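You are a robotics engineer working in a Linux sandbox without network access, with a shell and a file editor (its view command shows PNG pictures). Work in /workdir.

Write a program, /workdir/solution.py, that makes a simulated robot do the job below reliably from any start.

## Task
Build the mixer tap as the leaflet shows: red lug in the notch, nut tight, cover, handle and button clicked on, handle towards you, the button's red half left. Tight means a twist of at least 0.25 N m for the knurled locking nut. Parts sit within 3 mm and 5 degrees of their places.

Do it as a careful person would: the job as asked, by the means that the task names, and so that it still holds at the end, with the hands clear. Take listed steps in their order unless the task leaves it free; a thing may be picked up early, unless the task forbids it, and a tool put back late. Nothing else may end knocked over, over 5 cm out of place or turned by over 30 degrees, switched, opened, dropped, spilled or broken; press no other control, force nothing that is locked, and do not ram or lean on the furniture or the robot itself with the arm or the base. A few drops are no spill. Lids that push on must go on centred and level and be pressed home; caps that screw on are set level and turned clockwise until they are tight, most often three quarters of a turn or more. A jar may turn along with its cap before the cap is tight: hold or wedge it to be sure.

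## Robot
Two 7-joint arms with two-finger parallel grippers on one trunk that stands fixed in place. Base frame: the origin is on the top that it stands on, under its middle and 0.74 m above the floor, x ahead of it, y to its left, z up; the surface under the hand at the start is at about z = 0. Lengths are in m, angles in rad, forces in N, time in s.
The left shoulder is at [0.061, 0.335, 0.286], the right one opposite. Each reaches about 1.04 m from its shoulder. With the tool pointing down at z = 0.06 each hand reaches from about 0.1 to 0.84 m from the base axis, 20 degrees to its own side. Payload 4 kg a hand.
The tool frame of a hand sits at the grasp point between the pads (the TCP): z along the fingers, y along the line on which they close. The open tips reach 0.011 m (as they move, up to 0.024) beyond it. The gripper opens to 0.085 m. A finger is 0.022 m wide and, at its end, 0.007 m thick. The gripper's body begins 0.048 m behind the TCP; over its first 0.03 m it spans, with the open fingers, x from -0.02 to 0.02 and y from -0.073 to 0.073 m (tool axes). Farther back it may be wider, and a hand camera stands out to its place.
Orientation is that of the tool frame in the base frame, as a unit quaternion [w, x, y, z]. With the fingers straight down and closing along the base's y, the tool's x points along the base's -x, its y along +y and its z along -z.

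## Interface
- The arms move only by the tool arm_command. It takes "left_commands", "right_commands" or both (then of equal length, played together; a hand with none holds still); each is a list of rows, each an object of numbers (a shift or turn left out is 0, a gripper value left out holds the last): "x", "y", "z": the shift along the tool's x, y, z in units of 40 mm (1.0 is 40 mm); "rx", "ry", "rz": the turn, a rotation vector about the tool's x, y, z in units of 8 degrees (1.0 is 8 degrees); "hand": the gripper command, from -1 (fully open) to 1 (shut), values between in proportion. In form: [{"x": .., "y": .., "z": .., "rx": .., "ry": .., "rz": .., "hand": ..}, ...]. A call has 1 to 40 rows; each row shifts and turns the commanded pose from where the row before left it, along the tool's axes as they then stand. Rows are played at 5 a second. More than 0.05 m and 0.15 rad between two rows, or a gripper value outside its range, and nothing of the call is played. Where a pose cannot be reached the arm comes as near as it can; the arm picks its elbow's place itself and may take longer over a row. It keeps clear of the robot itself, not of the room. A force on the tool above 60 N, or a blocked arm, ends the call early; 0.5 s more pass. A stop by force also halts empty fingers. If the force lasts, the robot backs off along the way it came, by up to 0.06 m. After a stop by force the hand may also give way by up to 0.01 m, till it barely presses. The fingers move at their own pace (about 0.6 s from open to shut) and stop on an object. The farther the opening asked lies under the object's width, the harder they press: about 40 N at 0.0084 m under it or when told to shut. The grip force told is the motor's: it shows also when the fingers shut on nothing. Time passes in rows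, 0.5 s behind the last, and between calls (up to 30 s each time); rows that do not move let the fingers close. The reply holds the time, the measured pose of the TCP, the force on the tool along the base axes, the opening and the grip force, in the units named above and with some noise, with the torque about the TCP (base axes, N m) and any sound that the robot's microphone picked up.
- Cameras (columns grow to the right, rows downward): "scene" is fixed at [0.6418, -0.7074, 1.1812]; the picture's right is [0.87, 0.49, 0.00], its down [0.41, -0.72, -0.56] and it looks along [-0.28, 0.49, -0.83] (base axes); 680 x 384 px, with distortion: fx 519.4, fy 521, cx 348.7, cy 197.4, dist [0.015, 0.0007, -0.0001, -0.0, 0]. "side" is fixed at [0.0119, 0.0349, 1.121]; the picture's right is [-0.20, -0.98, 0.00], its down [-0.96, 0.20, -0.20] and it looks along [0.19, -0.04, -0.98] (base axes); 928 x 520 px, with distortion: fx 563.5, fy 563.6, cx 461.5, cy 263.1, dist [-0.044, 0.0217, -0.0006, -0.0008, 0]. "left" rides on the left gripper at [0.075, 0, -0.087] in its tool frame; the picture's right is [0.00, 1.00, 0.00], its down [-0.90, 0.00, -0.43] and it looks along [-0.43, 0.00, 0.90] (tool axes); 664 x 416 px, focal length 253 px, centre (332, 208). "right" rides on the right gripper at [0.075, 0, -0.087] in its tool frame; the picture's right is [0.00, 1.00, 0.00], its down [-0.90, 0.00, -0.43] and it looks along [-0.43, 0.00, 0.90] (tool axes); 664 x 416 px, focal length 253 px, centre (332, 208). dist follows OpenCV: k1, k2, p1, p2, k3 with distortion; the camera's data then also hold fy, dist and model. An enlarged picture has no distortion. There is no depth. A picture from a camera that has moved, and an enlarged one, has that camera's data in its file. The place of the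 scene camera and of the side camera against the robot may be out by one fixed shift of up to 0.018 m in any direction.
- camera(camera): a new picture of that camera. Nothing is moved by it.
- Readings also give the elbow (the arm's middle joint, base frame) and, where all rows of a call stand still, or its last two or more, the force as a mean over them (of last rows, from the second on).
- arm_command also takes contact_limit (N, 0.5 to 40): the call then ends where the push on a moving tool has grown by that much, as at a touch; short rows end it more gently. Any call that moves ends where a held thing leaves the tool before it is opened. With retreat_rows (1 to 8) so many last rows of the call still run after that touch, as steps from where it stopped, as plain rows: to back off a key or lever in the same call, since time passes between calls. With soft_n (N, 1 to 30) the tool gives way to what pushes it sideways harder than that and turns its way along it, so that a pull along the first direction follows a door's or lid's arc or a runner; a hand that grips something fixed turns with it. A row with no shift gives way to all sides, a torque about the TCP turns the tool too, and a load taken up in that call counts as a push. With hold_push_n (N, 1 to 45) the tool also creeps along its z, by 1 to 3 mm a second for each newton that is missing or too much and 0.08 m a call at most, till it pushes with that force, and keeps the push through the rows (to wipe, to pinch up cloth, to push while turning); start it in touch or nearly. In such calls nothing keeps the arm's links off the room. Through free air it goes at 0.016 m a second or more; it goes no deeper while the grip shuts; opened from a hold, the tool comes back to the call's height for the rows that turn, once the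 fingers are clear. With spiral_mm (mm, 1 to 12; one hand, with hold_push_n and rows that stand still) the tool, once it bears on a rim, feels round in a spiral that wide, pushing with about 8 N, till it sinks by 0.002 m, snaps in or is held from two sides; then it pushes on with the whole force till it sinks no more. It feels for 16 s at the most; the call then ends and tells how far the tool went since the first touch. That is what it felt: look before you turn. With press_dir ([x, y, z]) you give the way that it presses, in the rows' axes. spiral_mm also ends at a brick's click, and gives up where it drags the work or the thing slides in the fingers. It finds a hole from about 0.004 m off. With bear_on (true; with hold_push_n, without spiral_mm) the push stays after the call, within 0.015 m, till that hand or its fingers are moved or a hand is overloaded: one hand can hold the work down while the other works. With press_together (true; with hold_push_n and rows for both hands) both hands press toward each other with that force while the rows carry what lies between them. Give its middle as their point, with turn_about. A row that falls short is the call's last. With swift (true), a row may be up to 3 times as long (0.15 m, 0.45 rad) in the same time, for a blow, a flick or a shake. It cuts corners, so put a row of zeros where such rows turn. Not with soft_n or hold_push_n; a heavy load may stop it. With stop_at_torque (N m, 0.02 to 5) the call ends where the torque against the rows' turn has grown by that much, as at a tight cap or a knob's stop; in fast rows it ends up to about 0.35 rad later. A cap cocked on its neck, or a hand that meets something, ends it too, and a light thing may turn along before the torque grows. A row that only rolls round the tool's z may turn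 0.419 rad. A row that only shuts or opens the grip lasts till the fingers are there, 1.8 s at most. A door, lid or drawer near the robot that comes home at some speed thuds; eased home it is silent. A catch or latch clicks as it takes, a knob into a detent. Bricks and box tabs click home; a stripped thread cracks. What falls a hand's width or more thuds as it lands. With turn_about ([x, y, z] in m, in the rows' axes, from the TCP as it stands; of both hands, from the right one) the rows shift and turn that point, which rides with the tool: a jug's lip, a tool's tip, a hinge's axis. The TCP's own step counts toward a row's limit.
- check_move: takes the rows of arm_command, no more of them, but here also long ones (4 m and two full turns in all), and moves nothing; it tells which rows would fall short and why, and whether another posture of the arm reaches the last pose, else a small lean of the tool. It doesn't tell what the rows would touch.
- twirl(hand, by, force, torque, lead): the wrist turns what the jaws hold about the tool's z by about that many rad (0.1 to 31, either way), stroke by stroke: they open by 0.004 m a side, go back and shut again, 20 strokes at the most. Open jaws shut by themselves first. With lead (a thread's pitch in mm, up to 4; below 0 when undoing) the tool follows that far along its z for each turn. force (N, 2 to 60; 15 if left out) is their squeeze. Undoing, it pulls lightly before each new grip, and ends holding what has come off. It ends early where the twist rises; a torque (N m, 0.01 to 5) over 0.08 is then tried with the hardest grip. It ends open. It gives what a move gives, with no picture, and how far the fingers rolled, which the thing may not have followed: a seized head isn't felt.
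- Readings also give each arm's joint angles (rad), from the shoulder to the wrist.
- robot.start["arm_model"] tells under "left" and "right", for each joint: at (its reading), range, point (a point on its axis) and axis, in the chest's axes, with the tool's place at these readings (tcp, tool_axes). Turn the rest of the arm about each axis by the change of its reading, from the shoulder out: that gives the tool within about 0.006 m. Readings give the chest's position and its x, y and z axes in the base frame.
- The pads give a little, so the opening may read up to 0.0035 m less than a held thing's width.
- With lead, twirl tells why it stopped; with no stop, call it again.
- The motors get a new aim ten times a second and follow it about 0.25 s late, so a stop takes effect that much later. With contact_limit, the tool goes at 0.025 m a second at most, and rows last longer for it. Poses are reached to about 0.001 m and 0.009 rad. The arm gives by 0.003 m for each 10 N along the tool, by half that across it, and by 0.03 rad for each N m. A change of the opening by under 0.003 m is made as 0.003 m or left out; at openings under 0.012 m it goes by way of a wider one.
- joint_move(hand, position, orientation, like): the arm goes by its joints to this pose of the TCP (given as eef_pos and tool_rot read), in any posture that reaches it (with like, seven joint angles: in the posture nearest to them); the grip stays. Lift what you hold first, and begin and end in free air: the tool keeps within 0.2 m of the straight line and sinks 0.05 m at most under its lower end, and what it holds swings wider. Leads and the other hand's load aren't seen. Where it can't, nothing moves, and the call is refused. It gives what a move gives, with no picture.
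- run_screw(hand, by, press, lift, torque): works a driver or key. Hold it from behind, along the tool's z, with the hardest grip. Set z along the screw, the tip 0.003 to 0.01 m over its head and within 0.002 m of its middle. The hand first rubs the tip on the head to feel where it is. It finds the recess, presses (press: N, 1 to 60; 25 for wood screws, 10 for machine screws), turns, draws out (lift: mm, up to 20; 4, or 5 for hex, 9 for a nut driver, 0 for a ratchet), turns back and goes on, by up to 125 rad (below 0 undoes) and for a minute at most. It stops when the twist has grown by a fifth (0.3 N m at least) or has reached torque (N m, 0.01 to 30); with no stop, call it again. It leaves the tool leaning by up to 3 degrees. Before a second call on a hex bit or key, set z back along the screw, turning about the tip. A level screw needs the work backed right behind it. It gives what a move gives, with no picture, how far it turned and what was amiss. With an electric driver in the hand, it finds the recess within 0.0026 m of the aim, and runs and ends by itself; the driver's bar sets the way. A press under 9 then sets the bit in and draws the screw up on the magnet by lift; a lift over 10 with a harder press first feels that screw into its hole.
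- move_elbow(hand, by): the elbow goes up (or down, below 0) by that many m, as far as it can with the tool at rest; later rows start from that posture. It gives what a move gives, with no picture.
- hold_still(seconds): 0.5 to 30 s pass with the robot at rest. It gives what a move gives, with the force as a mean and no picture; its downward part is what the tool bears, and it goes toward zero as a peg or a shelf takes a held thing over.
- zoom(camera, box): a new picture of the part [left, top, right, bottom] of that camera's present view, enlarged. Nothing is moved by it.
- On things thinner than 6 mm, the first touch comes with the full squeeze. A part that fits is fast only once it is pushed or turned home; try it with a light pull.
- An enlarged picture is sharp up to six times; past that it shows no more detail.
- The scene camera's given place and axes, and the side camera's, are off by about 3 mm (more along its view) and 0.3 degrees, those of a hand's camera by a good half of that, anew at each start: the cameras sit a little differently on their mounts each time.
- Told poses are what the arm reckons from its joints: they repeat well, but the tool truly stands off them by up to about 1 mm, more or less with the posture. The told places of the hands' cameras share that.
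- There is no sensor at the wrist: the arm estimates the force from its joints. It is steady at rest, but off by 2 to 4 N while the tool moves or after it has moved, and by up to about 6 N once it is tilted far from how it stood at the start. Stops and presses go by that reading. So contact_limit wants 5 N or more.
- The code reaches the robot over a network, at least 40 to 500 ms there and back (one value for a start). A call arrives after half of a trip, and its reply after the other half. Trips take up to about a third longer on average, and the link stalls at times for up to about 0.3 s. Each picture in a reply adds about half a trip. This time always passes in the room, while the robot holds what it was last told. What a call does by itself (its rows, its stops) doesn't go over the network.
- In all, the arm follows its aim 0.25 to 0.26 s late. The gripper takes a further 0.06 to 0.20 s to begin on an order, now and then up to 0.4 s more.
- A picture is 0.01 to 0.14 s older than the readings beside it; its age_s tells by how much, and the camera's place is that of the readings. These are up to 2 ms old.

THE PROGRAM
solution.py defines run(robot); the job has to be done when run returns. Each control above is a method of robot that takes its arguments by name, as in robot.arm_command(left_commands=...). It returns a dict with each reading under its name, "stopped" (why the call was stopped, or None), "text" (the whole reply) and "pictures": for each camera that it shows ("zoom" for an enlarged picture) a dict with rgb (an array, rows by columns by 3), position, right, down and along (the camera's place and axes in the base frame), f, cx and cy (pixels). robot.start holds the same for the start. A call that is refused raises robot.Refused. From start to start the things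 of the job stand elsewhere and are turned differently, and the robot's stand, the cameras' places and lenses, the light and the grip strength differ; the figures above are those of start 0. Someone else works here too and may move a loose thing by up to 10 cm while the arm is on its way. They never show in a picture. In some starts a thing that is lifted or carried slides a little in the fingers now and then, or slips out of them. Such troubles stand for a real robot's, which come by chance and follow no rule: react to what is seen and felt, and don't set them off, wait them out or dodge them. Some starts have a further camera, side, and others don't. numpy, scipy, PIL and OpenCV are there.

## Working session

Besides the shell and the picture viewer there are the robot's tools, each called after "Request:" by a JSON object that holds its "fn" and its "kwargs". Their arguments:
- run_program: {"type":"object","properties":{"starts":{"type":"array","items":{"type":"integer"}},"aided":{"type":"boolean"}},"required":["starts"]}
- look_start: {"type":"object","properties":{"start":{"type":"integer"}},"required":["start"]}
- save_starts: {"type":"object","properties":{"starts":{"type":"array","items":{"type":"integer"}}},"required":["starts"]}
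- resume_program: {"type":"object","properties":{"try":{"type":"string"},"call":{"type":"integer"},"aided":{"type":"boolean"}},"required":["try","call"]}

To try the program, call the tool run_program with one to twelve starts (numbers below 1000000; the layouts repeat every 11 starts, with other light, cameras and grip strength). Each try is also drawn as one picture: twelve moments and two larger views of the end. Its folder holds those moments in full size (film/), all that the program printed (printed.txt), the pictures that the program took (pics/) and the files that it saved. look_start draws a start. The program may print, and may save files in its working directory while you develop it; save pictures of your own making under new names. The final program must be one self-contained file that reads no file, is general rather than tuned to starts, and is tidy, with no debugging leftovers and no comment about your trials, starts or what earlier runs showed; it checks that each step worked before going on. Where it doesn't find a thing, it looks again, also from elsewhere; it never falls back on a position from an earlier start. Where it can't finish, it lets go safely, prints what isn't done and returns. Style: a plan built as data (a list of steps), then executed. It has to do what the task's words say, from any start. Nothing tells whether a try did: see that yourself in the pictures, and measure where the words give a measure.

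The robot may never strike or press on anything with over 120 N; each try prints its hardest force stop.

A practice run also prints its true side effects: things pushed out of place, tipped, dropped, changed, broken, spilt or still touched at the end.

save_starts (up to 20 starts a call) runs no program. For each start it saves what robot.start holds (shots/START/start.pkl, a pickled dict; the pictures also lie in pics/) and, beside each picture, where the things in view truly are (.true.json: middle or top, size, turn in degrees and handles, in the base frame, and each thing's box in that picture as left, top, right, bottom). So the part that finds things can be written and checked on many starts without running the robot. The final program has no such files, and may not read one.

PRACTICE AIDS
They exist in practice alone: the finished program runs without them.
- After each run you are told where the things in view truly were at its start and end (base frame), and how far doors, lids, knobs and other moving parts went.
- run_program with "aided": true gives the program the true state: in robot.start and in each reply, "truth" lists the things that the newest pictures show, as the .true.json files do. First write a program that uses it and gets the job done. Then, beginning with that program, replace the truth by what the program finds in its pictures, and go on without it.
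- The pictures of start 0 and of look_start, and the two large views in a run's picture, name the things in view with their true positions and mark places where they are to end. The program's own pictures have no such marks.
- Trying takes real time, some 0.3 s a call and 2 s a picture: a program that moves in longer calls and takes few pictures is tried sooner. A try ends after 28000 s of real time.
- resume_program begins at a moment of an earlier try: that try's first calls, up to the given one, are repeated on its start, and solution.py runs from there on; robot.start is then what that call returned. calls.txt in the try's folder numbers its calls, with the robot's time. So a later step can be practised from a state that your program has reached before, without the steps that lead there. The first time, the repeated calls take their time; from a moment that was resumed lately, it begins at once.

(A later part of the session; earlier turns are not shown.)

Request:
{"fn": "run_program", "kwargs": {"starts": [111,112,113,114,115,116,117,118,119,120]}}

```text
start 111: the program ran to its end; ended at 1604 s after 710 calls; force stops 0; side effects: none; picture: runs/073_start111/film.png
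truly, at the start (base frame, m): base gasket middle [0.168, 0.331, 0.016], turned -85.0 degrees; plinth ring middle [0.076, 0.202, 0.007], turned -134.0 degrees; slide ring middle [0.175, 0.245, 0.016], turned -85.0 degrees; swivel spout middle [0.372, -0.063, 0.025], turned -178.0 degrees; slide ring middle [0.183, 0.16, 0.016], turned -85.0 degrees; valve cartridge middle [0.252, 0.268, 0.036], turned -156.0 degrees; knurled locking nut middle [0.305, 0.116, 0.008], turned -144.0 degrees; dome cover middle [0.296, -0.397, 0.012], turned -138.0 degrees; tap handle middle [0.18, -0.289, 0.017], turned 110.0 degrees; hot and cold button middle [0.416, -0.338, 0.006], turned -84.0 degrees; mixer tap leaflet middle [0.543, -0.056, 0.133], turned -98.0 degrees; tap carton middle [0.58, 0.42, 0.035], turned -86.0 degrees; ring rest middle [0.175, 0.245, 0.007], turned -85.0 degrees
truly, at the end (base frame, m): base gasket middle [0.205, -0.051, 0.032], turned -31.0 degrees; plinth ring middle [0.205, -0.05, 0.041], turned -120.0 degrees; slide ring middle [0.206, -0.05, 0.105], turned 0.0 degrees; swivel spout middle [0.127, -0.052, 0.086], turned -89.0 degrees; slide ring middle [0.205, -0.05, 0.049], turned -60.0 degrees; valve cartridge middle [0.203, -0.05, 0.116], turned -89.0 degrees; dome cover middle [0.205, -0.05, 0.12], turned -62.0 degrees; tap handle middle [0.17, -0.051, 0.153], turned -89.0 degrees; hot and cold button middle [0.204, -0.05, 0.164], turned -89.0 degrees; mixer tap leaflet middle [0.543, -0.056, 0.133], turned -98.0 degrees; ring rest middle [0.176, 0.244, 0.007], turned -84.0 degrees; prop block middle [0.175, -0.373, 0.017], turned -90.0 degrees
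cartridge in, its red lug in the notch: the part slipped out of the fingers
nut tight: the part slipped out of the fingers
button clicked on, red half left: the button isn't clear to see in the fingers
button clicked on, red half left: the button isn't clear to see in the fingers
button clicked on, red half left: the button isn't clear to see in the fingers
button clicked on, red half left: the button isn't clear to see in the fingers
The tap is built.

start 112: the program ran to its end; ended at 871 s after 463 calls; force stops 0; side effects: none; picture: runs/073_start112/film.png
truly, at the start (base frame, m): base gasket middle [0.238, 0.341, 0.016], turned -94.0 degrees; plinth ring middle [0.321, 0.293, 0.007], turned -143.0 degrees; slide ring middle [0.231, 0.255, 0.016], turned -94.0 degrees; swivel spout middle [0.105, -0.189, 0.025], turned -103.0 degrees; slide ring middle [0.225, 0.17, 0.016], turned -94.0 degrees; valve cartridge middle [0.136, -0.012, 0.036], turned -70.0 degrees; knurled locking nut middle [0.013, 0.151, 0.008], turned -5.0 degrees; dome cover middle [0.329, -0.289, 0.012], turned 167.0 degrees; tap handle middle [0.337, -0.177, 0.017], turned 97.0 degrees; hot and cold button middle [0.4, -0.307, 0.006], turned 163.0 degrees; mixer tap leaflet middle [0.518, 0.094, 0.133], turned -85.0 degrees; tap carton middle [0.63, 0.47, 0.035], turned -86.0 degrees; ring rest middle [0.231, 0.255, 0.007], turned -94.0 degrees
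truly, at the end (base frame, m): base gasket middle [0.254, 0.0, 0.032], turned -67.0 degrees; plinth ring middle [0.256, 0.0, 0.041], turned -109.0 degrees; slide ring middle [0.256, 0.0, 0.05], turned -73.0 degrees; swivel spout middle [0.177, 0.0, 0.086], turned -90.0 degrees; slide ring middle [0.255, -0.001, 0.105], turned -118.0 degrees; valve cartridge middle [0.254, 0.0, 0.116], turned -90.0 degrees; knurled locking nut middle [0.255, 0.0, 0.115], turned -43.0 degrees; dome cover middle [0.255, 0.0, 0.12], turned -161.0 degrees; tap handle middle [0.221, 0.001, 0.153], turned -92.0 degrees; hot and cold button middle [0.255, 0.0, 0.164], turned -90.0 degrees; mixer tap leaflet middle [0.518, 0.094, 0.133], turned -85.0 degrees; ring rest middle [0.233, 0.257, 0.007], turned -94.0 degrees; prop block middle [0.225, -0.323, 0.017], turned -90.0 degrees
plinth ring on the gasket: the part slipped out of the fingers
The tap is built.

start 113: the program ran to its end; ended at 732 s after 437 calls; force stops 0; side effects: none; picture: runs/073_start113/film.png
truly, at the start (base frame, m): base gasket middle [0.139, 0.23, 0.016], turned -74.0 degrees; plinth ring middle [0.397, 0.176, 0.007], turned -11.0 degrees; slide ring middle [0.163, 0.148, 0.016], turned -74.0 degrees; swivel spout middle [0.17, -0.101, 0.036], turned 37.0 degrees; slide ring middle [0.187, 0.065, 0.016], turned -74.0 degrees; valve cartridge middle [0.366, -0.124, 0.036], turned 90.0 degrees; knurled locking nut middle [0.433, 0.277, 0.008], turned 148.0 degrees; dome cover middle [0.415, -0.37, 0.012], turned -163.0 degrees; tap handle middle [0.293, -0.286, 0.017], turned -90.0 degrees; hot and cold button middle [0.393, -0.281, 0.006], turned 3.0 degrees; tap carton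 middle [0.63, 0.37, 0.035], turned -86.0 degrees; mixer tap leaflet middle [0.572, -0.181, 0.133], turned -91.0 degrees; ring rest middle [0.163, 0.148, 0.007], turned -74.0 degrees
truly, at the end (base frame, m): base gasket middle [0.255, -0.1, 0.032], turned -46.0 degrees; plinth ring middle [0.255, -0.1, 0.041], turned -67.0 degrees; slide ring middle [0.254, -0.1, 0.105], turned 178.0 degrees; swivel spout middle [0.177, -0.1, 0.086], turned -90.0 degrees; slide ring middle [0.255, -0.1, 0.049], turned -73.0 degrees; valve cartridge middle [0.254, -0.1, 0.116], turned -90.0 degrees; knurled locking nut middle [0.255, -0.1, 0.115], turned 67.0 degrees; dome cover middle [0.255, -0.1, 0.12], turned -114.0 degrees; tap handle middle [0.221, -0.1, 0.153], turned -91.0 degrees; hot and cold button middle [0.255, -0.1, 0.164], turned -90.0 degrees; ring rest middle [0.163, 0.148, 0.007], turned -74.0 degrees; mixer tap leaflet middle [0.572, -0.181, 0.133], turned -91.0 degrees; prop block middle [0.225, -0.423, 0.017], turned -90.0 degrees
The tap is built.

start 114: the program ran to its end; ended at 1151 s after 610 calls; force stops 0; side effects: none; picture: runs/073_start114/film.png
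truly, at the start (base frame, m): base gasket middle [0.201, 0.278, 0.016], turned -93.0 degrees; plinth ring middle [-0.029, 0.094, 0.007], turned -91.0 degrees; slide ring middle [0.195, 0.192, 0.016], turned -93.0 degrees; swivel spout middle [0.263, -0.058, 0.037], turned -156.0 degrees; slide ring middle [0.19, 0.106, 0.016], turned -93.0 degrees; valve cartridge middle [0.248, 0.391, 0.036], turned 154.0 degrees; knurled locking nut middle [0.403, 0.224, 0.008], turned 101.0 degrees; dome cover middle [0.354, -0.421, 0.012], turned 2.0 degrees; tap handle middle [0.21, -0.241, 0.017], turned 87.0 degrees; hot and cold button middle [0.285, -0.325, 0.006], turned -10.0 degrees; mixer tap leaflet middle [0.51, -0.047, 0.133], turned -86.0 degrees; tap carton middle [0.58, 0.42, 0.035], turned -86.0 degrees; ring rest middle [0.195, 0.192, 0.007], turned -93.0 degrees
truly, at the end (base frame, m): base gasket middle [0.205, -0.051, 0.032], turned -14.0 degrees; plinth ring middle [0.205, -0.05, 0.041], turned -119.0 degrees; slide ring middle [0.204, -0.051, 0.105], turned 175.0 degrees; swivel spout middle [0.127, -0.05, 0.086], turned -90.0 degrees; slide ring middle [0.205, -0.05, 0.049], turned -77.0 degrees; valve cartridge middle [0.204, -0.049, 0.116], turned -91.0 degrees; knurled locking nut middle [0.205, -0.05, 0.115], turned -178.0 degrees; dome cover middle [0.205, -0.05, 0.12], turned 24.0 degrees; tap handle middle [0.171, -0.05, 0.153], turned -89.0 degrees; hot and cold button middle [0.205, -0.049, 0.164], turned -90.0 degrees; mixer tap leaflet middle [0.51, -0.047, 0.133], turned -86.0 degrees; prop block middle [0.175, -0.373, 0.017], turned -90.0 degrees; ring rest middle [0.183, 0.193, 0.007], turned -101.0 degrees
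nut tight: the part slipped out of the fingers
dome cover clicked on: the part slipped out of the fingers
handle clicked on, towards the robot: the part slipped out of the fingers
The tap is built.

start 115: the program ran to its end; ended at 659 s after 373 calls; force stops 0; side effects: none; picture: runs/073_start115/film.png
truly, at the start (base frame, m): base gasket middle [0.225, 0.331, 0.016], turned -90.0 degrees; plinth ring middle [0.122, 0.163, 0.007], turned -150.0 degrees; slide ring middle [0.225, 0.245, 0.016], turned -90.0 degrees; swivel spout middle [0.088, -0.219, 0.025], turned -104.0 degrees; slide ring middle [0.225, 0.159, 0.016], turned -90.0 degrees; valve cartridge middle [0.473, 0.393, 0.036], turned 137.0 degrees; knurled locking nut middle [0.322, 0.16, 0.008], turned -77.0 degrees; dome cover middle [0.316, -0.38, 0.012], turned -51.0 degrees; tap handle middle [0.37, -0.1, 0.017], turned -78.0 degrees; hot and cold button middle [0.351, -0.183, 0.006], turned -51.0 degrees; mixer tap leaflet middle [0.564, 0.075, 0.133], turned -86.0 degrees; ring rest middle [0.225, 0.245, 0.007], turned -90.0 degrees
truly, at the end (base frame, m): base gasket middle [0.256, 0.0, 0.032], turned -65.0 degrees; plinth ring middle [0.255, -0.001, 0.041], turned 164.0 degrees; slide ring middle [0.255, 0.0, 0.105], turned -135.0 degrees; swivel spout middle [0.177, 0.0, 0.086], turned -90.0 degrees; slide ring middle [0.255, 0.0, 0.05], turned -75.0 degrees; valve cartridge middle [0.253, 0.0, 0.116], turned -90.0 degrees; knurled locking nut middle [0.255, 0.0, 0.115], turned -71.0 degrees; dome cover middle [0.255, 0.0, 0.12], turned -35.0 degrees; tap handle middle [0.22, 0.0, 0.153], turned -91.0 degrees; hot and cold button middle [0.254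, 0.0, 0.164], turned -90.0 degrees; prop block middle [0.225, -0.323, 0.017], turned -90.0 degrees; mixer tap leaflet middle [0.564, 0.075, 0.133], turned -86.0 degrees; ring rest middle [0.226, 0.246, 0.007], turned -90.0 degrees
The tap is built.

start 116: the program ran to its end; ended at 828 s after 449 calls; force stops 0; side effects: none; picture: runs/073_start116/film.png
truly, at the start (base frame, m): base gasket middle [0.169, 0.175, 0.016], turned -112.0 degrees; plinth ring middle [0.399, -0.036, 0.007], turned 57.0 degrees; slide ring middle [0.137, 0.095, 0.016], turned -112.0 degrees; swivel spout middle [0.177, -0.188, 0.036], turned 171.0 degrees; slide ring middle [0.105, 0.015, 0.016], turned -112.0 degrees; valve cartridge middle [0.025, 0.22, 0.036], turned 59.0 degrees; knurled locking nut middle [0.364, 0.297, 0.008], turned -145.0 degrees; dome cover middle [0.434, -0.34, 0.012], turned 90.0 degrees; tap handle middle [0.317, -0.245, 0.017], turned 87.0 degrees; hot and cold button middle [0.366, -0.141, 0.006], turned 46.0 degrees; mixer tap leaflet middle [0.588, 0.048, 0.133], turned -87.0 degrees; tap carton middle [0.63, 0.42, 0.035], turned -86.0 degrees; ring rest middle [0.137, 0.095, 0.007], turned -112.0 degrees; prop block middle [0.225, -0.373, 0.017], turned -90.0 degrees
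truly, at the end (base frame, m): base gasket middle [0.255, -0.049, 0.032], turned -47.0 degrees; plinth ring middle [0.255, -0.05, 0.041], turned 97.0 degrees; slide ring middle [0.256, -0.05, 0.05], turned -166.0 degrees; swivel spout middle [0.177, -0.05, 0.086], turned -90.0 degrees; slide ring middle [0.254, -0.05, 0.105], turned -91.0 degrees; valve cartridge middle [0.254, -0.05, 0.116], turned -90.0 degrees; knurled locking nut middle [0.255, -0.05, 0.115], turned 89.0 degrees; dome cover middle [0.255, -0.05, 0.12], turned -165.0 degrees; tap handle middle [0.221, -0.05, 0.153], turned -89.0 degrees; hot and cold button middle [0.255, -0.05, 0.164], turned -90.0 degrees; ring rest middle [0.138, 0.094, 0.007], turned -111.0 degrees; mixer tap leaflet middle [0.588, 0.048, 0.133], turned -87.0 degrees; prop block middle [0.225, -0.373, 0.017], turned -90.0 degrees
plinth ring on the gasket: the part slipped out of the fingers
The tap is built.

start 117: the program ran to its end; ended at 954 s after 461 calls; force stops 0; side effects: none; picture: runs/073_start117/film.png
truly, at the start (base frame, m): base gasket middle [0.404, 0.308, 0.016], turned -118.0 degrees; plinth ring middle [0.132, 0.243, 0.007], turned 76.0 degrees; slide ring middle [0.364, 0.232, 0.016], turned -118.0 degrees; swivel spout middle [-0.072, 0.119, 0.025], turned -33.0 degrees; slide ring middle [0.324, 0.156, 0.016], turned -118.0 degrees; valve cartridge middle [0.446, 0.14, 0.036], turned 169.0 degrees; knurled locking nut middle [0.329, 0.354, 0.008], turned -90.0 degrees; dome cover middle [0.071, -0.191, 0.012], turned -142.0 degrees; tap handle middle [0.238, -0.029, 0.017], turned 165.0 degrees; hot and cold button middle [0.098, -0.09, 0.006], turned 118.0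 degrees; mixer tap leaflet middle [0.424, -0.089, 0.133], turned -136.0 degrees; ring rest middle [0.364, 0.232, 0.007], turned -118.0 degrees
truly, at the end (base frame, m): base gasket middle [0.181, 0.102, 0.032], turned -172.0 degrees; plinth ring middle [0.18, 0.103, 0.041], turned 45.0 degrees; slide ring middle [0.18, 0.103, 0.104], turned -142.0 degrees; swivel spout middle [0.126, 0.158, 0.087], turned -135.0 degrees; slide ring middle [0.18, 0.103, 0.049], turned -136.0 degrees; valve cartridge middle [0.18, 0.103, 0.116], turned -135.0 degrees; knurled locking nut middle [0.18, 0.102, 0.115], turned -154.0 degrees; dome cover middle [0.18, 0.102, 0.12], turned -7.0 degrees; tap handle middle [0.156, 0.126, 0.153], turned -134.0 degrees; hot and cold button middle [0.181, 0.102, 0.164], turned -135.0 degrees; ring rest middle [0.364, 0.233, 0.007], turned -119.0 degrees; mixer tap leaflet middle [0.424, -0.089, 0.133], turned -136.0 degrees; hose carton middle [0.12, -0.502, 0.025], turned -140.0 degrees; prop block middle [-0.069, -0.105, 0.017], turned -135.0 degrees
The tap is built.

start 118: the program ran to its end; ended at 864 s after 438 calls; force stops 0; side effects: none; picture: runs/073_start118/film.png
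truly, at the start (base frame, m): base gasket middle [0.214, 0.234, 0.016], turned -91.0 degrees; plinth ring middle [0.412, 0.079, 0.007], turned 0.0 degrees; slide ring middle [0.213, 0.148, 0.016], turned -91.0 degrees; swivel spout middle [0.082, -0.157, 0.025], turned -178.0 degrees; slide ring middle [0.212, 0.062, 0.016], turned -91.0 degrees; valve cartridge middle [0.294, 0.062, 0.036], turned 72.0 degrees; knurled locking nut middle [0.147, -0.017, 0.008], turned 103.0 degrees; dome cover middle [0.278, -0.322, 0.012], turned -118.0 degrees; tap handle middle [0.344, -0.195, 0.017], turned -155.0 degrees; hot and cold button middle [0.417, -0.357, 0.006], turned -107.0 degrees; mixer tap leaflet middle [0.588, -0.048, 0.133], turned -82.0 degrees; ring rest middle [0.213, 0.148, 0.007], turned -91.0 degrees; tap carton middle [0.63, 0.37, 0.035], turned -86.0 degrees
truly, at the end (base frame, m): base gasket middle [0.254, -0.1, 0.032], turned -45.0 degrees; plinth ring middle [0.254, -0.1, 0.041], turned 0.0 degrees; slide ring middle [0.254, -0.1, 0.105], turned -174.0 degrees; swivel spout middle [0.177, -0.1, 0.086], turned -90.0 degrees; slide ring middle [0.254, -0.1, 0.049], turned -120.0 degrees; valve cartridge middle [0.253, -0.1, 0.116], turned -91.0 degrees; knurled locking nut middle [0.255, -0.1, 0.115], turned 113.0 degrees; dome cover middle [0.255, -0.1, 0.12], turned -73.0 degrees; tap handle middle [0.22, -0.1, 0.153], turned -90.0 degrees; hot and cold button middle [0.254, -0.1, 0.164], turned -90.0 degrees; ring rest middle [0.211, 0.147, 0.007], turned -90.0 degrees; mixer tap leaflet middle [0.588, -0.048, 0.133], turned -82.0 degrees; prop block middle [0.225, -0.423, 0.017], turned -90.0 degrees
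The tap is built.

start 119: the program ran to its end; ended at 661 s after 394 calls; force stops 0; side effects: none; picture: runs/073_start119/film.png
truly, at the start (base frame, m): base gasket middle [0.17, 0.272, 0.016], turned -77.0 degrees; plinth ring middle [0.115, -0.091, 0.007], turned -124.0 degrees; slide ring middle [0.189, 0.188, 0.016], turned -77.0 degrees; swivel spout middle [0.222, -0.285, 0.025], turned 15.0 degrees; slide ring middle [0.208, 0.104, 0.016], turned -77.0 degrees; valve cartridge middle [0.107, 0.022, 0.036], turned -150.0 degrees; knurled locking nut middle [0.317, 0.183, 0.008], turned 71.0 degrees; dome cover middle [0.411, -0.333, 0.012], turned -119.0 degrees; tap handle middle [0.312, -0.291, 0.017], turned 2.0 degrees; hot and cold button middle [0.367, -0.241, 0.006], turned -15.0 degrees; mixer tap leaflet middle [0.503, -0.03, 0.133], turned -87.0 degrees; tap carton middle [0.63, 0.37, 0.035], turned -86.0 degrees; ring rest middle [0.189, 0.188, 0.007], turned -77.0 degrees
truly, at the end (base frame, m): base gasket middle [0.255, -0.1, 0.032], turned -43.0 degrees; plinth ring middle [0.255, -0.1, 0.041], turned -134.0 degrees; slide ring middle [0.255, -0.101, 0.049], turned -150.0 degrees; swivel spout middle [0.177, -0.1, 0.086], turned -90.0 degrees; slide ring middle [0.255, -0.1, 0.105], turned -58.0 degrees; valve cartridge middle [0.253, -0.1, 0.116], turned -90.0 degrees; knurled locking nut middle [0.255, -0.1, 0.115], turned -4.0 degrees; dome cover middle [0.255, -0.1, 0.12], turned -29.0 degrees; tap handle middle [0.22, -0.1, 0.153], turned -89.0 degrees; hot and cold button middle [0.255, -0.1, 0.164], turned -90.0 degrees; mixer tap leaflet middle [0.503, -0.03, 0.133], turned -87.0 degrees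; prop block middle [0.225, -0.423, 0.017], turned -90.0 degrees; ring rest middle [0.189, 0.188, 0.007], turned -77.0 degrees
The tap is built.

start 120: the program ran to its end; ended at 797 s after 432 calls; force stops 0; side effects: none; picture: runs/073_start120/film.png
truly, at the start (base frame, m): base gasket middle [0.255, 0.562, 0.016], turned -59.0 degrees; plinth ring middle [0.407, 0.288, 0.007], turned 74.0 degrees; slide ring middle [0.3, 0.489, 0.016], turned -59.0 degrees; swivel spout middle [0.195, 0.16, 0.036], turned 25.0 degrees; slide ring middle [0.345, 0.416, 0.016], turned -59.0 degrees; valve cartridge middle [0.074, 0.448, 0.036], turned -72.0 degrees; knurled locking nut middle [0.051, 0.224, 0.008], turned 114.0 degrees; dome cover middle [0.289, 0.01, 0.012], turned 171.0 degrees; tap handle middle [0.391, 0.168, 0.017], turned 129.0 degrees; hot and cold button middle [0.419, 0.073, 0.006], turned -150.0 degrees; tap carton middle [0.63, 0.67, 0.035], turned -86.0 degrees; mixer tap leaflet middle [0.566, 0.233, 0.133], turned -91.0 degrees; ring rest middle [0.3, 0.489, 0.007], turned -59.0 degrees; prop block middle [0.225, -0.123, 0.017], turned -90.0 degrees
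truly, at the end (base frame, m): base gasket middle [0.255, 0.2, 0.032], turned 140.0 degrees; plinth ring middle [0.255, 0.2, 0.041], turned 65.0 degrees; slide ring middle [0.254, 0.2, 0.105], turned 69.0 degrees; swivel spout middle [0.177, 0.2, 0.086], turned -90.0 degrees; slide ring middle [0.255, 0.2, 0.049], turned -43.0 degrees; valve cartridge middle [0.253, 0.2, 0.116], turned -89.0 degrees; knurled locking nut middle [0.255, 0.2, 0.115], turned 68.0 degrees; dome cover middle [0.255, 0.2, 0.12], turned 142.0 degrees; tap handle middle [0.22, 0.201, 0.153], turned -91.0 degrees; hot and cold button middle [0.254, 0.2, 0.164], turned -90.0 degrees; mixer tap leaflet middle [0.566, 0.233, 0.133], turned -91.0 degrees; ring rest middle [0.301, 0.491, 0.007], turned -59.0 degrees; prop block middle [0.225, -0.123, 0.017], turned -90.0 degrees
The tap is built.
```

```bash
cd /workdir; ls runs/073_start111 runs/073_start111/film; ls runs/073_start111/pics | wc -l; grep -n -iE "twirl|slip|click|thud" runs/073_start111/calls.txt | cut -c1-260 | head -40; tail -5 runs/073_start111/calls.txt | cut -c1-300; cat runs/073_start111/printed.txt
```

```text
runs/073_start111:
calls.txt
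film
film.png
pics
printed.txt
solution.py

runs/073_start111/film:
00_0s.png
01_59s.png
02_107s.png
03_152s.png
04_222s.png
05_323s.png
06_525s.png
07_768s.png
08_1017s.png
09_1211s.png
10_1421s.png
11_1604s.png
360
375:375 768.2 s twirl
376:376 824.8 s twirl
706 1599.4 s arm_command
707 1600.6 s arm_command
708 1601.7 s arm_command
709 1601.9 s zoom
710 1604.2 s arm_command
cartridge in, its red lug in the notch: the part slipped out of the fingers
nut tight: the part slipped out of the fingers
button clicked on, red half left: the button isn't clear to see in the fingers
button clicked on, red half left: the button isn't clear to see in the fingers
button clicked on, red half left: the button isn't clear to see in the fingers
button clicked on, red half left: the button isn't clear to see in the fingers
The tap is built.
```

View /workdir/runs/073_start111/film.png

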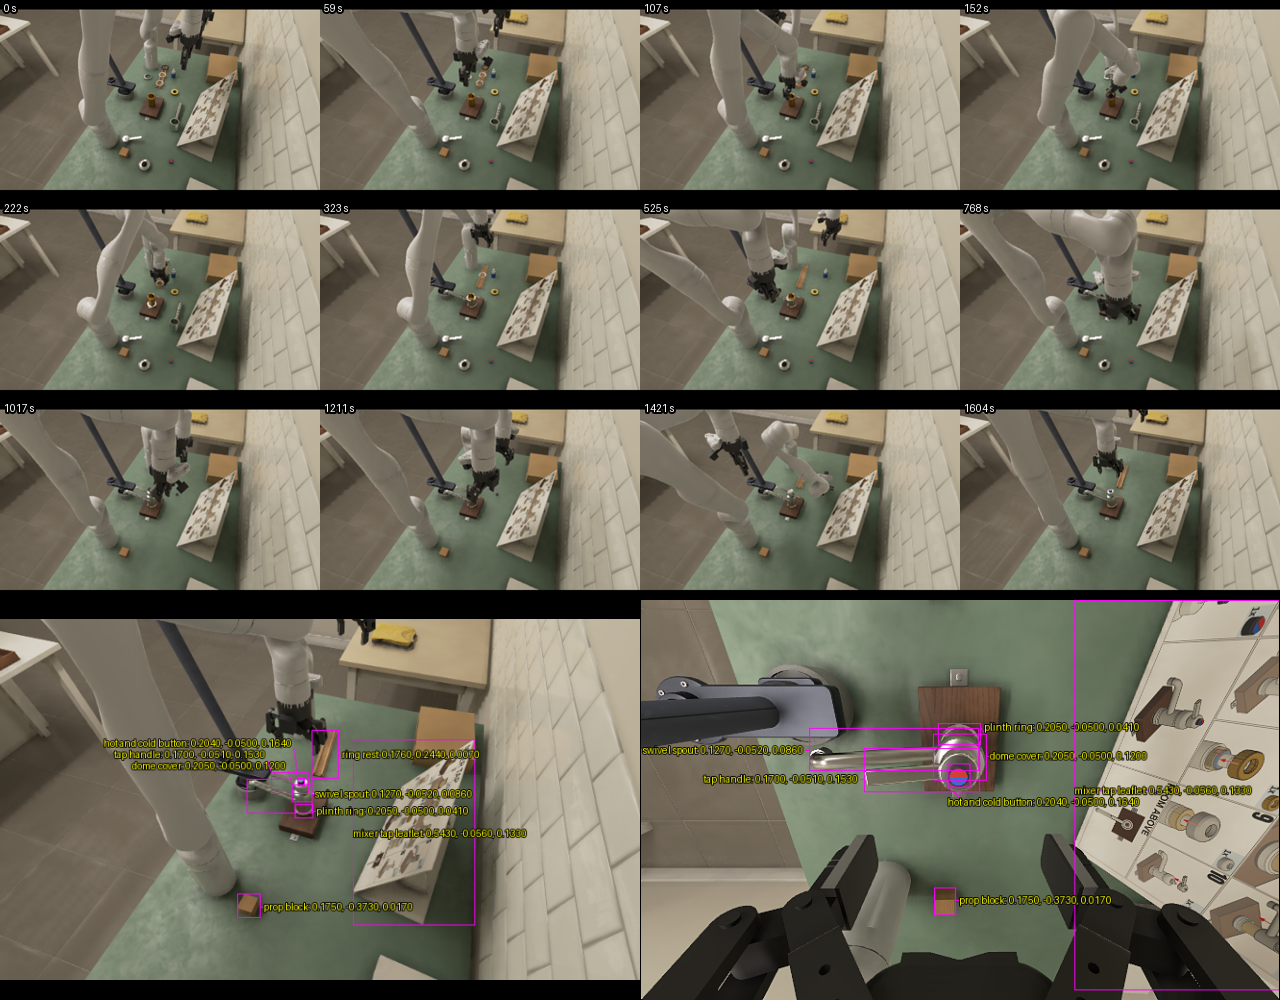

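```bash
cd /workdir && cat src/10_head.py | head -0; ls runs/073_start111/pics | grep png | tr '\n' ' '; echo; grep -E "zoom|camera" runs/073_start111/calls.txt | awk '{printf "%s:%s:%s ", $1,$2,$4}' | tail -c 1800; echo; sed -n 1,225p src/20_vision.py
```

```text
000_left.png 000_right.png 000_scene.png 000_side.png 004_right.png 005_zoom.png 006_zoom.png 007_zoom.png 008_zoom.png 010_zoom.png 011_zoom.png 017_right.png 018_zoom.png 019_zoom.png 020_zoom.png 021_zoom.png 022_zoom.png 023_zoom.png 029_left.png 030_zoom.png 031_zoom.png 032_zoom.png 033_zoom.png 034_zoom.png 035_zoom.png 041_left.png 042_zoom.png 043_zoom.png 044_zoom.png 045_zoom.png 046_zoom.png 047_zoom.png 054_zoom.png 057_zoom.png 059_zoom.png 062_zoom.png 064_zoom.png 072_zoom.png 075_zoom.png 077_zoom.png 079_zoom.png 082_zoom.png 092_zoom.png 095_zoom.png 104_zoom.png 108_zoom.png 117_zoom.png 127_zoom.png 129_zoom.png 137_zoom.png 139_zoom.png 147_zoom.png 155_zoom.png 157_zoom.png 165_zoom.png 173_zoom.png 182_zoom.png 184_zoom.png 193_zoom.png 200_zoom.png 214_zoom.png 223_zoom.png 225_zoom.png 232_zoom.png 238_zoom.png 245_zoom.png 247_zoom.png 261_left.png 262_zoom.png 263_zoom.png 264_zoom.png 265_zoom.png 266_zoom.png 267_zoom.png 273_zoom.png 275_zoom.png 277_zoom.png 302_left.png 303_zoom.png 304_zoom.png 305_zoom.png 306_zoom.png 307_zoom.png 308_zoom.png 314_zoom.png 316_zoom.png 318_zoom.png 327_zoom.png 329_zoom.png 337_zoom.png 347_zoom.png 354_zoom.png 356_zoom.png 369_left.png 370_zoom.png 371_zoom.png 372_zoom.png 373_zoom.png 374_zoom.png 375_zoom.png 381_zoom.png 383_zoom.png 385_zoom.png 393_zoom.png 396_zoom.png 404_zoom.png 409_zoom.png 423_zoom.png 432_zoom.png 438_zoom.png 440_zoom.png 449_zoom.png 455_zoom.png 467_zoom.png 475_zoom.png 477_zoom.png 486_zoom.png 493_zoom.png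 504_zoom.png 511_zoom.png 513_zoom.png 522_zoom.png 526_zoom.png 541_zoom.png 548_right.png 549_zoom.png 550_zoom.png 551_zoom.png 552_zoom.png 553_zoom.png 554_zoom.png 559_zoom.png 561_zoom.png 563_zoom.png 572_zoom.png 574_zoom.png 576_zoom.png 582_right.png 583_zoom.png 584_zoom.png 586_zoom.png 587_zoom.png 588_zoom.png 589_zoom.png 595_zoom.png 597_zoom.png 599_zoom.png 625_left.png 626_zoom.png 627_zoom.png 628_zoom.png 629_zoom.png 630_zoom.png 631_zoom.png 638_zoom.png 640_zoom.png 642_zoom.png 650_zoom.png 652_zoom.png 654_zoom.png 679_left.png 680_zoom.png 681_zoom.png 682_zoom.png 683_zoom.png 684_zoom.png 685_zoom.png 690_zoom.png 692_zoom.png 694_zoom.png 703_zoom.png 705_zoom.png 712_zoom.png 716_zoom.png 729_zoom.png 731_zoom.png 738_zoom.png 746_zoom.png 758_zoom.png 766_zoom.png 
oom 214:356.8:zoom 216:358.7:zoom 228:385.5:camera 229:386.0:zoom 230:386.5:zoom 231:386.9:zoom 232:387.4:zoom 233:387.8:zoom 234:388.3:zoom 239:405.5:zoom 241:409.4:zoom 243:413.2:zoom 266:481.2:camera 267:481.7:zoom 268:482.2:zoom 269:482.6:zoom 270:483.1:zoom 271:483.5:zoom 272:484.0:zoom 277:497.9:zoom 279:501.8:zoom 281:505.7:zoom 289:537.3:zoom 291:539.2:zoom 298:553.3:zoom 308:568.5:zoom 315:578.0:zoom 317:580.0:zoom 329:599.8:camera 330:600.3:zoom 331:600.7:zoom 332:601.2:zoom 333:601.6:zoom 334:602.1:zoom 335:602.5:zoom 340:623.3:zoom 342:627.1:zoom 344:631.0:zoom 351:670.1:zoom 354:673.0:zoom 362:687.8:zoom 367:696.9:zoom 378:826.3:zoom 387:836.5:zoom 393:847.1:zoom 395:849.0:zoom 404:864.8:zoom 409:873.5:zoom 421:891.4:zoom 429:912.3:zoom 431:914.2:zoom 439:931.3:zoom 446:941.1:zoom 457:959.6:zoom 463:968.9:zoom 465:970.8:zoom 474:985.9:zoom 478:992.2:zoom 492:1021.5:zoom 499:1032.4:camera 500:1032.9:zoom 501:1033.3:zoom 502:1033.8:zoom 503:1034.3:zoom 504:1034.7:zoom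 505:1035.2:zoom 510:1049.3:zoom 512:1053.2:zoom 514:1057.0:zoom 522:1101.5:zoom 524:1105.3:zoom 526:1109.2:zoom 532:1146.0:camera 533:1146.5:zoom 534:1147.0:zoom 535:1147.5:zoom 536:1147.9:zoom 537:1148.4:zoom 538:1148.8:zoom 544:1170.9:zoom 546:1174.7:zoom 548:1178.6:zoom 573:1265.6:camera 574:1266.1:zoom 575:1266.6:zoom 576:1267.0:zoom 577:1267.5:zoom 578:1268.0:zoom 579:1268.4:zoom 585:1295.4:zoom 587:1299.3:zoom 589:1303.1:zoom 596:1351.8:zoom 598:1355.7:zoom 600:1359.5:zoom 624:1434.3:camera 625:1434.8:zoom 626:1435.2:zoom 627:1435.7:zoom 628:1436.1:zoom 629:1436.6:zoom 630:1437.1:zoom 635:1455.0:zoom 637:1458.8:zoom 639:1462.8:zoom 647:1508.8:zoom 649:1510.8:zoom 656:1522.0:zoom 660:1528.2:zoom 673:1551.0:zoom 675:1552.9:zoom 682:1564.0:zoom 690:1574.2:zoom 701:1590.5:zoom 709:1601.9:zoom 
# ---------------------------------------------------------------- pictures and edge fitting

ALL, NEAR, FAR = 0, 0.2, -0.6      # arcs of a circle, by the cosine of their ends' angle from the camera's side


@dataclass(frozen=True)
class Outline:
    """The edges that a thing shows, in its own frame and in mm."""
    circles: tuple = ()     # radius, height and the arc that shows
    rods: tuple = ()        # radius and end points of cylinders, which show their silhouettes
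    lines: tuple = ()       # pairs of end points
    profile: tuple = ()     # radius and height of the corners of a round body that hides the edges behind it

    @classmethod
    def of_body(cls, *profile, rods=(), lines=()):
        """All edges of a round body, to be seen from any side; the profile runs upward on its outer walls."""
        walls = tuple((radius, (0, 0, low), (0, 0, high))
                      for (radius, low), (next_radius, high) in pairwise(profile)
                      if radius == next_radius and high > low)
        return cls(tuple((radius, height, ALL) for radius, height in profile if radius), walls + rods, lines, profile)

    @cached_property
    def section(self):
        """The inside of the body, by height and radius, in cells of 0.2 mm."""
        corners = np.round(np.array(self.profile) * 5).astype(np.int32) + (0, 1)
        section = cv2.fillPoly(np.zeros(corners.max(0)[::-1] + 2, np.uint8), [corners], 1)
        return cv2.erode(section, np.ones((5, 5))) > 0

    def hides(self, points, eye):
        sights = (points[:, None] / MM + unit(eye - points)[:, None] * np.arange(0.8, 70, 1.6)[:, None]) * 5
        rows, columns = np.array(self.section.shape) - 1
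        return self.section[np.clip(sights[..., 2] + 1.5, 0, rows).astype(int),
                            np.minimum(np.hypot(sights[..., 0], sights[..., 1]) + 0.5, columns).astype(int)].any(1)

    def seen_from(self, eye):
        """Points on the edges and their tangents, for a camera at eye."""
        points, tangents = [], []
        for radius, height, side in self.circles:
            ring = circle(radius * MM, height * MM, int(np.clip(3.5 * radius, 24, 84)))
            ring = ring[np.sign(side) * (unit(ring[:, :2]) @ unit(eye[:2])) >= abs(side)]
            points.append(ring)
            tangents.append(unit(np.cross(UP, ring)))
        lines = [np.array(line) * MM for line in self.lines]
        for radius, *ends in self.rods:
            ends = np.array(ends) * MM
            axis = unit(ends[1] - ends[0])
            sight = eye - ends[0] - axis * ((eye - ends[0]) @ axis)
            share = radius * MM / np.linalg.norm(sight)
            for sign in (-1, 1) if share < 0.5 else ():
                normal = share * unit(sight) + sign * np.sqrt(1 - share ** 2) * np.cross(axis, unit(sight))
                lines.append(ends + radius * MM * normal)
        for start, end in lines:
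            count = int(np.clip(np.linalg.norm(end - start) / MM, 4, 30))
            points.append(np.linspace(start, end, count))
            tangents.append(np.tile(unit(end - start), (count, 1)))
        points, tangents = np.vstack(points), np.vstack(tangents)
        shown = ~self.hides(points, eye) if self.profile else slice(None)
        return points[shown], tangents[shown]


class View:
    """An undistorted picture and the pose of the camera that took it."""

    def __init__(self, rgb, pose, f, centre):
        self.rgb, self.pose, self.f, self.centre = rgb, pose, f, np.array(centre, float)
        self.eye, self.size = pose[:3, 3], np.array(rgb.shape[1::-1])

    @classmethod
    def of(cls, picture, mount, gain):
        axes = Rotation.from_matrix(np.column_stack([picture[key] for key in ("right", "down", "along")]))
        pose = frame(picture["position"], axes.as_matrix()) @ twist(mount)
        return cls((picture["rgb"] * gain).astype(np.float32), pose, picture["f"], (picture["cx"], picture["cy"]))

    @classmethod
    def from_above(cls, views, pixel=MM):
        """Joins pictures from one place into one that looks straight down, where level circles are round."""
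        eye = views[0].eye
        half = int(1.3 * eye[2] / pixel)
        whole = cls(np.zeros((2 * half, 2 * half, 3), np.float32), hands_down(eye, 0), eye[2] / pixel, (half, half))
        for view in views:
            warp = view.lens @ view.pose[:3, :3].T @ whole.pose[:3, :3] @ np.linalg.inv(whole.lens)
            cv2.warpPerspective(view.rgb, warp, whole.rgb.shape[:2], whole.rgb,
                                cv2.INTER_LINEAR | cv2.WARP_INVERSE_MAP, cv2.BORDER_TRANSPARENT)
        return whole

    def shrunk(self, factor):
        rgb = cv2.resize(self.rgb, None, fx=factor, fy=factor, interpolation=cv2.INTER_AREA)
        return View(rgb, self.pose, self.f * factor, (self.centre + 0.5) * factor - 0.5)

    @property
    def lens(self):
        return np.array([[self.f, 0, self.centre[0]], [0, self.f, self.centre[1]], [0, 0, 1]])

    def project(self, points):
        local = (np.asarray(points) - self.eye) @ self.pose[:3, :3]
        return self.centre + self.f * local[..., :2] / np.maximum(local[..., 2:], 1e-3)

    def ray(self, pixels):
        flat = (np.asarray(pixels, float) - self.centre) / self.f
        return np.concatenate([flat, np.ones(flat.shape[:-1] + (1,))], axis=-1) @ self.pose[:3, :3].T

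    def on_level(self, pixels, height):
        rays = self.ray(pixels)
        return self.eye + rays * (height - self.eye[2]) / rays[..., 2:]

    def holds(self, pixels, margin=2):
        return np.all((pixels >= margin) & (pixels < self.size - margin), axis=-1)

    def sample(self, image, pixels):
        flat = np.asarray(pixels, np.float32).reshape(-1, np.shape(pixels)[-2], 2)
        values = cv2.remap(image, flat, None, cv2.INTER_LINEAR)
        return values.reshape(np.shape(pixels)[:-1] + image.shape[2:])

    def colours(self, points):
        return self.sample(self.smooth, self.project(points))

    @cached_property
    def smooth(self):
        return cv2.GaussianBlur(self.rgb, (0, 0), 1.0)

    @cached_property
    def bare(self):
        return table(self.smooth)

    @cached_property
    def slopes(self):
        """The colour gradients along the columns and rows, in units of the picture's grain."""
        level = np.sqrt(self.smooth + 8)
        across, down = cv2.Sobel(level, cv2.CV_32F, 1, 0), cv2.Sobel(level, cv2.CV_32F, 0, 1)
        size = np.sqrt((across ** 2 + down ** 2).sum(-1))
        grain = max(np.percentile(size[size > 0], 35), 0.1)
        return across / grain, down / grain

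    @cached_property
    def directions(self):
        """Cosine and sine of twice the edge direction, fading to zero where there is no edge."""
        across, down = self.slopes
        xx, yy, xy = (across ** 2).sum(-1), (down ** 2).sum(-1), (across * down).sum(-1)
        return cv2.GaussianBlur(np.dstack([xx - yy, 2 * xy]) / (xx + yy + 16)[..., None], (0, 0), 0.8)

    def passes(self, points, tube):
        """Whether the lines of sight to the points miss an upright tube, given as x, y, top and radius."""
        rays = self.eye - points
        below = (tube[2] - points[:, 2]) / rays[:, 2]
        nearest = np.clip(((tube[:2] - points[:, :2]) * rays[:, :2]).sum(1) / (rays[:, :2] ** 2).sum(1), 0, below)
        return (below < 0) | (np.linalg.norm((points + nearest[:, None] * rays)[:, :2] - tube[:2], axis=1) > tube[3])

    def trace(self, outline, pose, tube=None):
        """The outline's points in view, their pixels, the normals there, and how many points aren't behind the tube."""
        points, tangents = outline.seen_from(np.linalg.solve(pose, np.append(self.eye, 1))[:3])
        points = carried(pose, points)
        pixels = self.project(points)
        along = unit(self.project(points + tangents @ pose[:3, :3].T * 1e-4) - pixels)
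        unhidden = np.ones(len(points), bool) if tube is None else self.passes(points, tube)
        shown = self.holds(pixels) & unhidden
        return points[shown], pixels[shown], along[shown, ::-1] * [1, -1], unhidden.sum()

    def agreement(self, pixels, normals, span):
        """How well edges with these normals meet the picture's, summed, for each shift of up to span pixels."""
        padded = cv2.copyMakeBorder(self.directions, *[span + 1] * 4, cv2.BORDER_CONSTANT)
        windows = np.lib.stride_tricks.sliding_window_view(padded[1:, 1:], (2 * span + 1,) * 2, axis=(0, 1))
        doubled = np.column_stack([normals[:, 0] ** 2 - normals[:, 1] ** 2, 2 * normals[:, 0] * normals[:, 1]])
        score = np.zeros(windows.shape[3:], np.float32)
        for (column, row), (cosine, sine) in zip(np.round(pixels).astype(int).tolist(), doubled.tolist()):
            score += cosine * windows[row, column, 0] + sine * windows[row, column, 1]
        return score

    def nearest_edges(self, pixels, normals, span):
        """For each pixel, the offset along its normal to the likeliest edge, and the trust in it (0 to 1)."""
        steps = np.arange(-span - 0.5, span + 1, 0.5)
        probes = pixels[:, None] + steps[:, None] * normals[:, None]
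        across, down = (self.sample(slope, probes) for slope in self.slopes)
        nx, ny = normals[:, None, :1], normals[:, None, 1:]
        strength = np.linalg.norm(across * nx + down * ny, axis=-1)
        sideways = np.linalg.norm(down * nx - across * ny, axis=-1)
        before, middle, after = strength[:, :-2], strength[:, 1:-1], strength[:, 2:]
        trust = (middle >= before) * (middle > after) * middle ** 2 / (middle ** 2 + 4 * sideways[:, 1:-1] ** 2 + 9)
        best = np.arange(len(pixels)), np.argmax(trust * np.exp(-0.5 * (steps[1:-1] / span) ** 2), axis=1)
        bend = np.minimum(before[best] - 2 * middle[best] + after[best], -1e-6)
        return steps[1:-1][best[1]] + np.clip(0.25 * (before[best] - after[best]) / bend, -0.5, 0.5), trust[best]


def scan(view, outline, guesses, reach, level=True, tube=None):
    """The guess, shifted by up to reach across the line of sight (or on its level), that best meets the edges."""
    span = int(np.ceil(reach * view.f / np.linalg.norm(guesses[0][:3, 3] - view.eye)))
    best = (-np.inf, guesses[0])
    for guess in guesses:
        points, pixels, normals, count = view.trace(outline, guess, tube)
        if len(points) < 10:
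            continue
        _, top, _, where = cv2.minMaxLoc(view.agreement(pixels, normals, span) / count)
        if top > best[0]:
            middle = points.mean(0)
            pixel = view.project(middle) + np.array(where) - span
            moved = (view.on_level(pixel, middle[2]) if level
                     else view.eye + view.ray(pixel) * ((middle - view.eye) @ view.pose[:3, 2]))
            best = (top, frame(moved - middle) @ guess)
    return best[1]


def refine(views, outline, pose, doubt, tube=None, axes=np.eye(3)):
    """Fits the pose to the edges; doubt holds the spread of its shift along the axes and of its turn about them.

    Returns the pose and the share of the outline that lies on an edge.
    """
    both = np.kron(np.eye(2), axes)
    stiffness, change = both @ np.diag(1 / np.asarray(doubt, float) ** 2) @ both.T, np.zeros(6)
    for span in (4, 4, 3, 3, 2, 2, 2, 1.5):
        traces = [view.trace(outline, pose, tube)[:3] for view in views]
        if min(len(points) for points, _, _ in traces) < 10:
            return pose, 0.0
        pivot, equations = traces[0][0].mean(0), []
        for view, (points, pixels, normals) in zip(views, traces):
            pull = np.stack([((view.project(points + step) - pixels) * normals).sum(-1) / 1e-5
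                             for step in np.eye(3) * 1e-5], axis=-1)
            equations.append((np.hstack([pull, np.cross(points - pivot, pull)]),
                              *view.nearest_edges(pixels, normals, span)))
        rows, offsets, trust = (np.concatenate(each) for each in zip(*equations))
        weighted = rows.T * (trust / (1 + (3 * offsets / span) ** 2))
        step = np.linalg.solve(weighted @ rows + stiffness, weighted @ offsets - stiffness @ change)
        change += step
        pose = frame(pivot) @ twist(step) @ frame(-pivot) @ pose
    return pose, float(np.mean(trust * (np.abs(offsets) < 1.2)))
```

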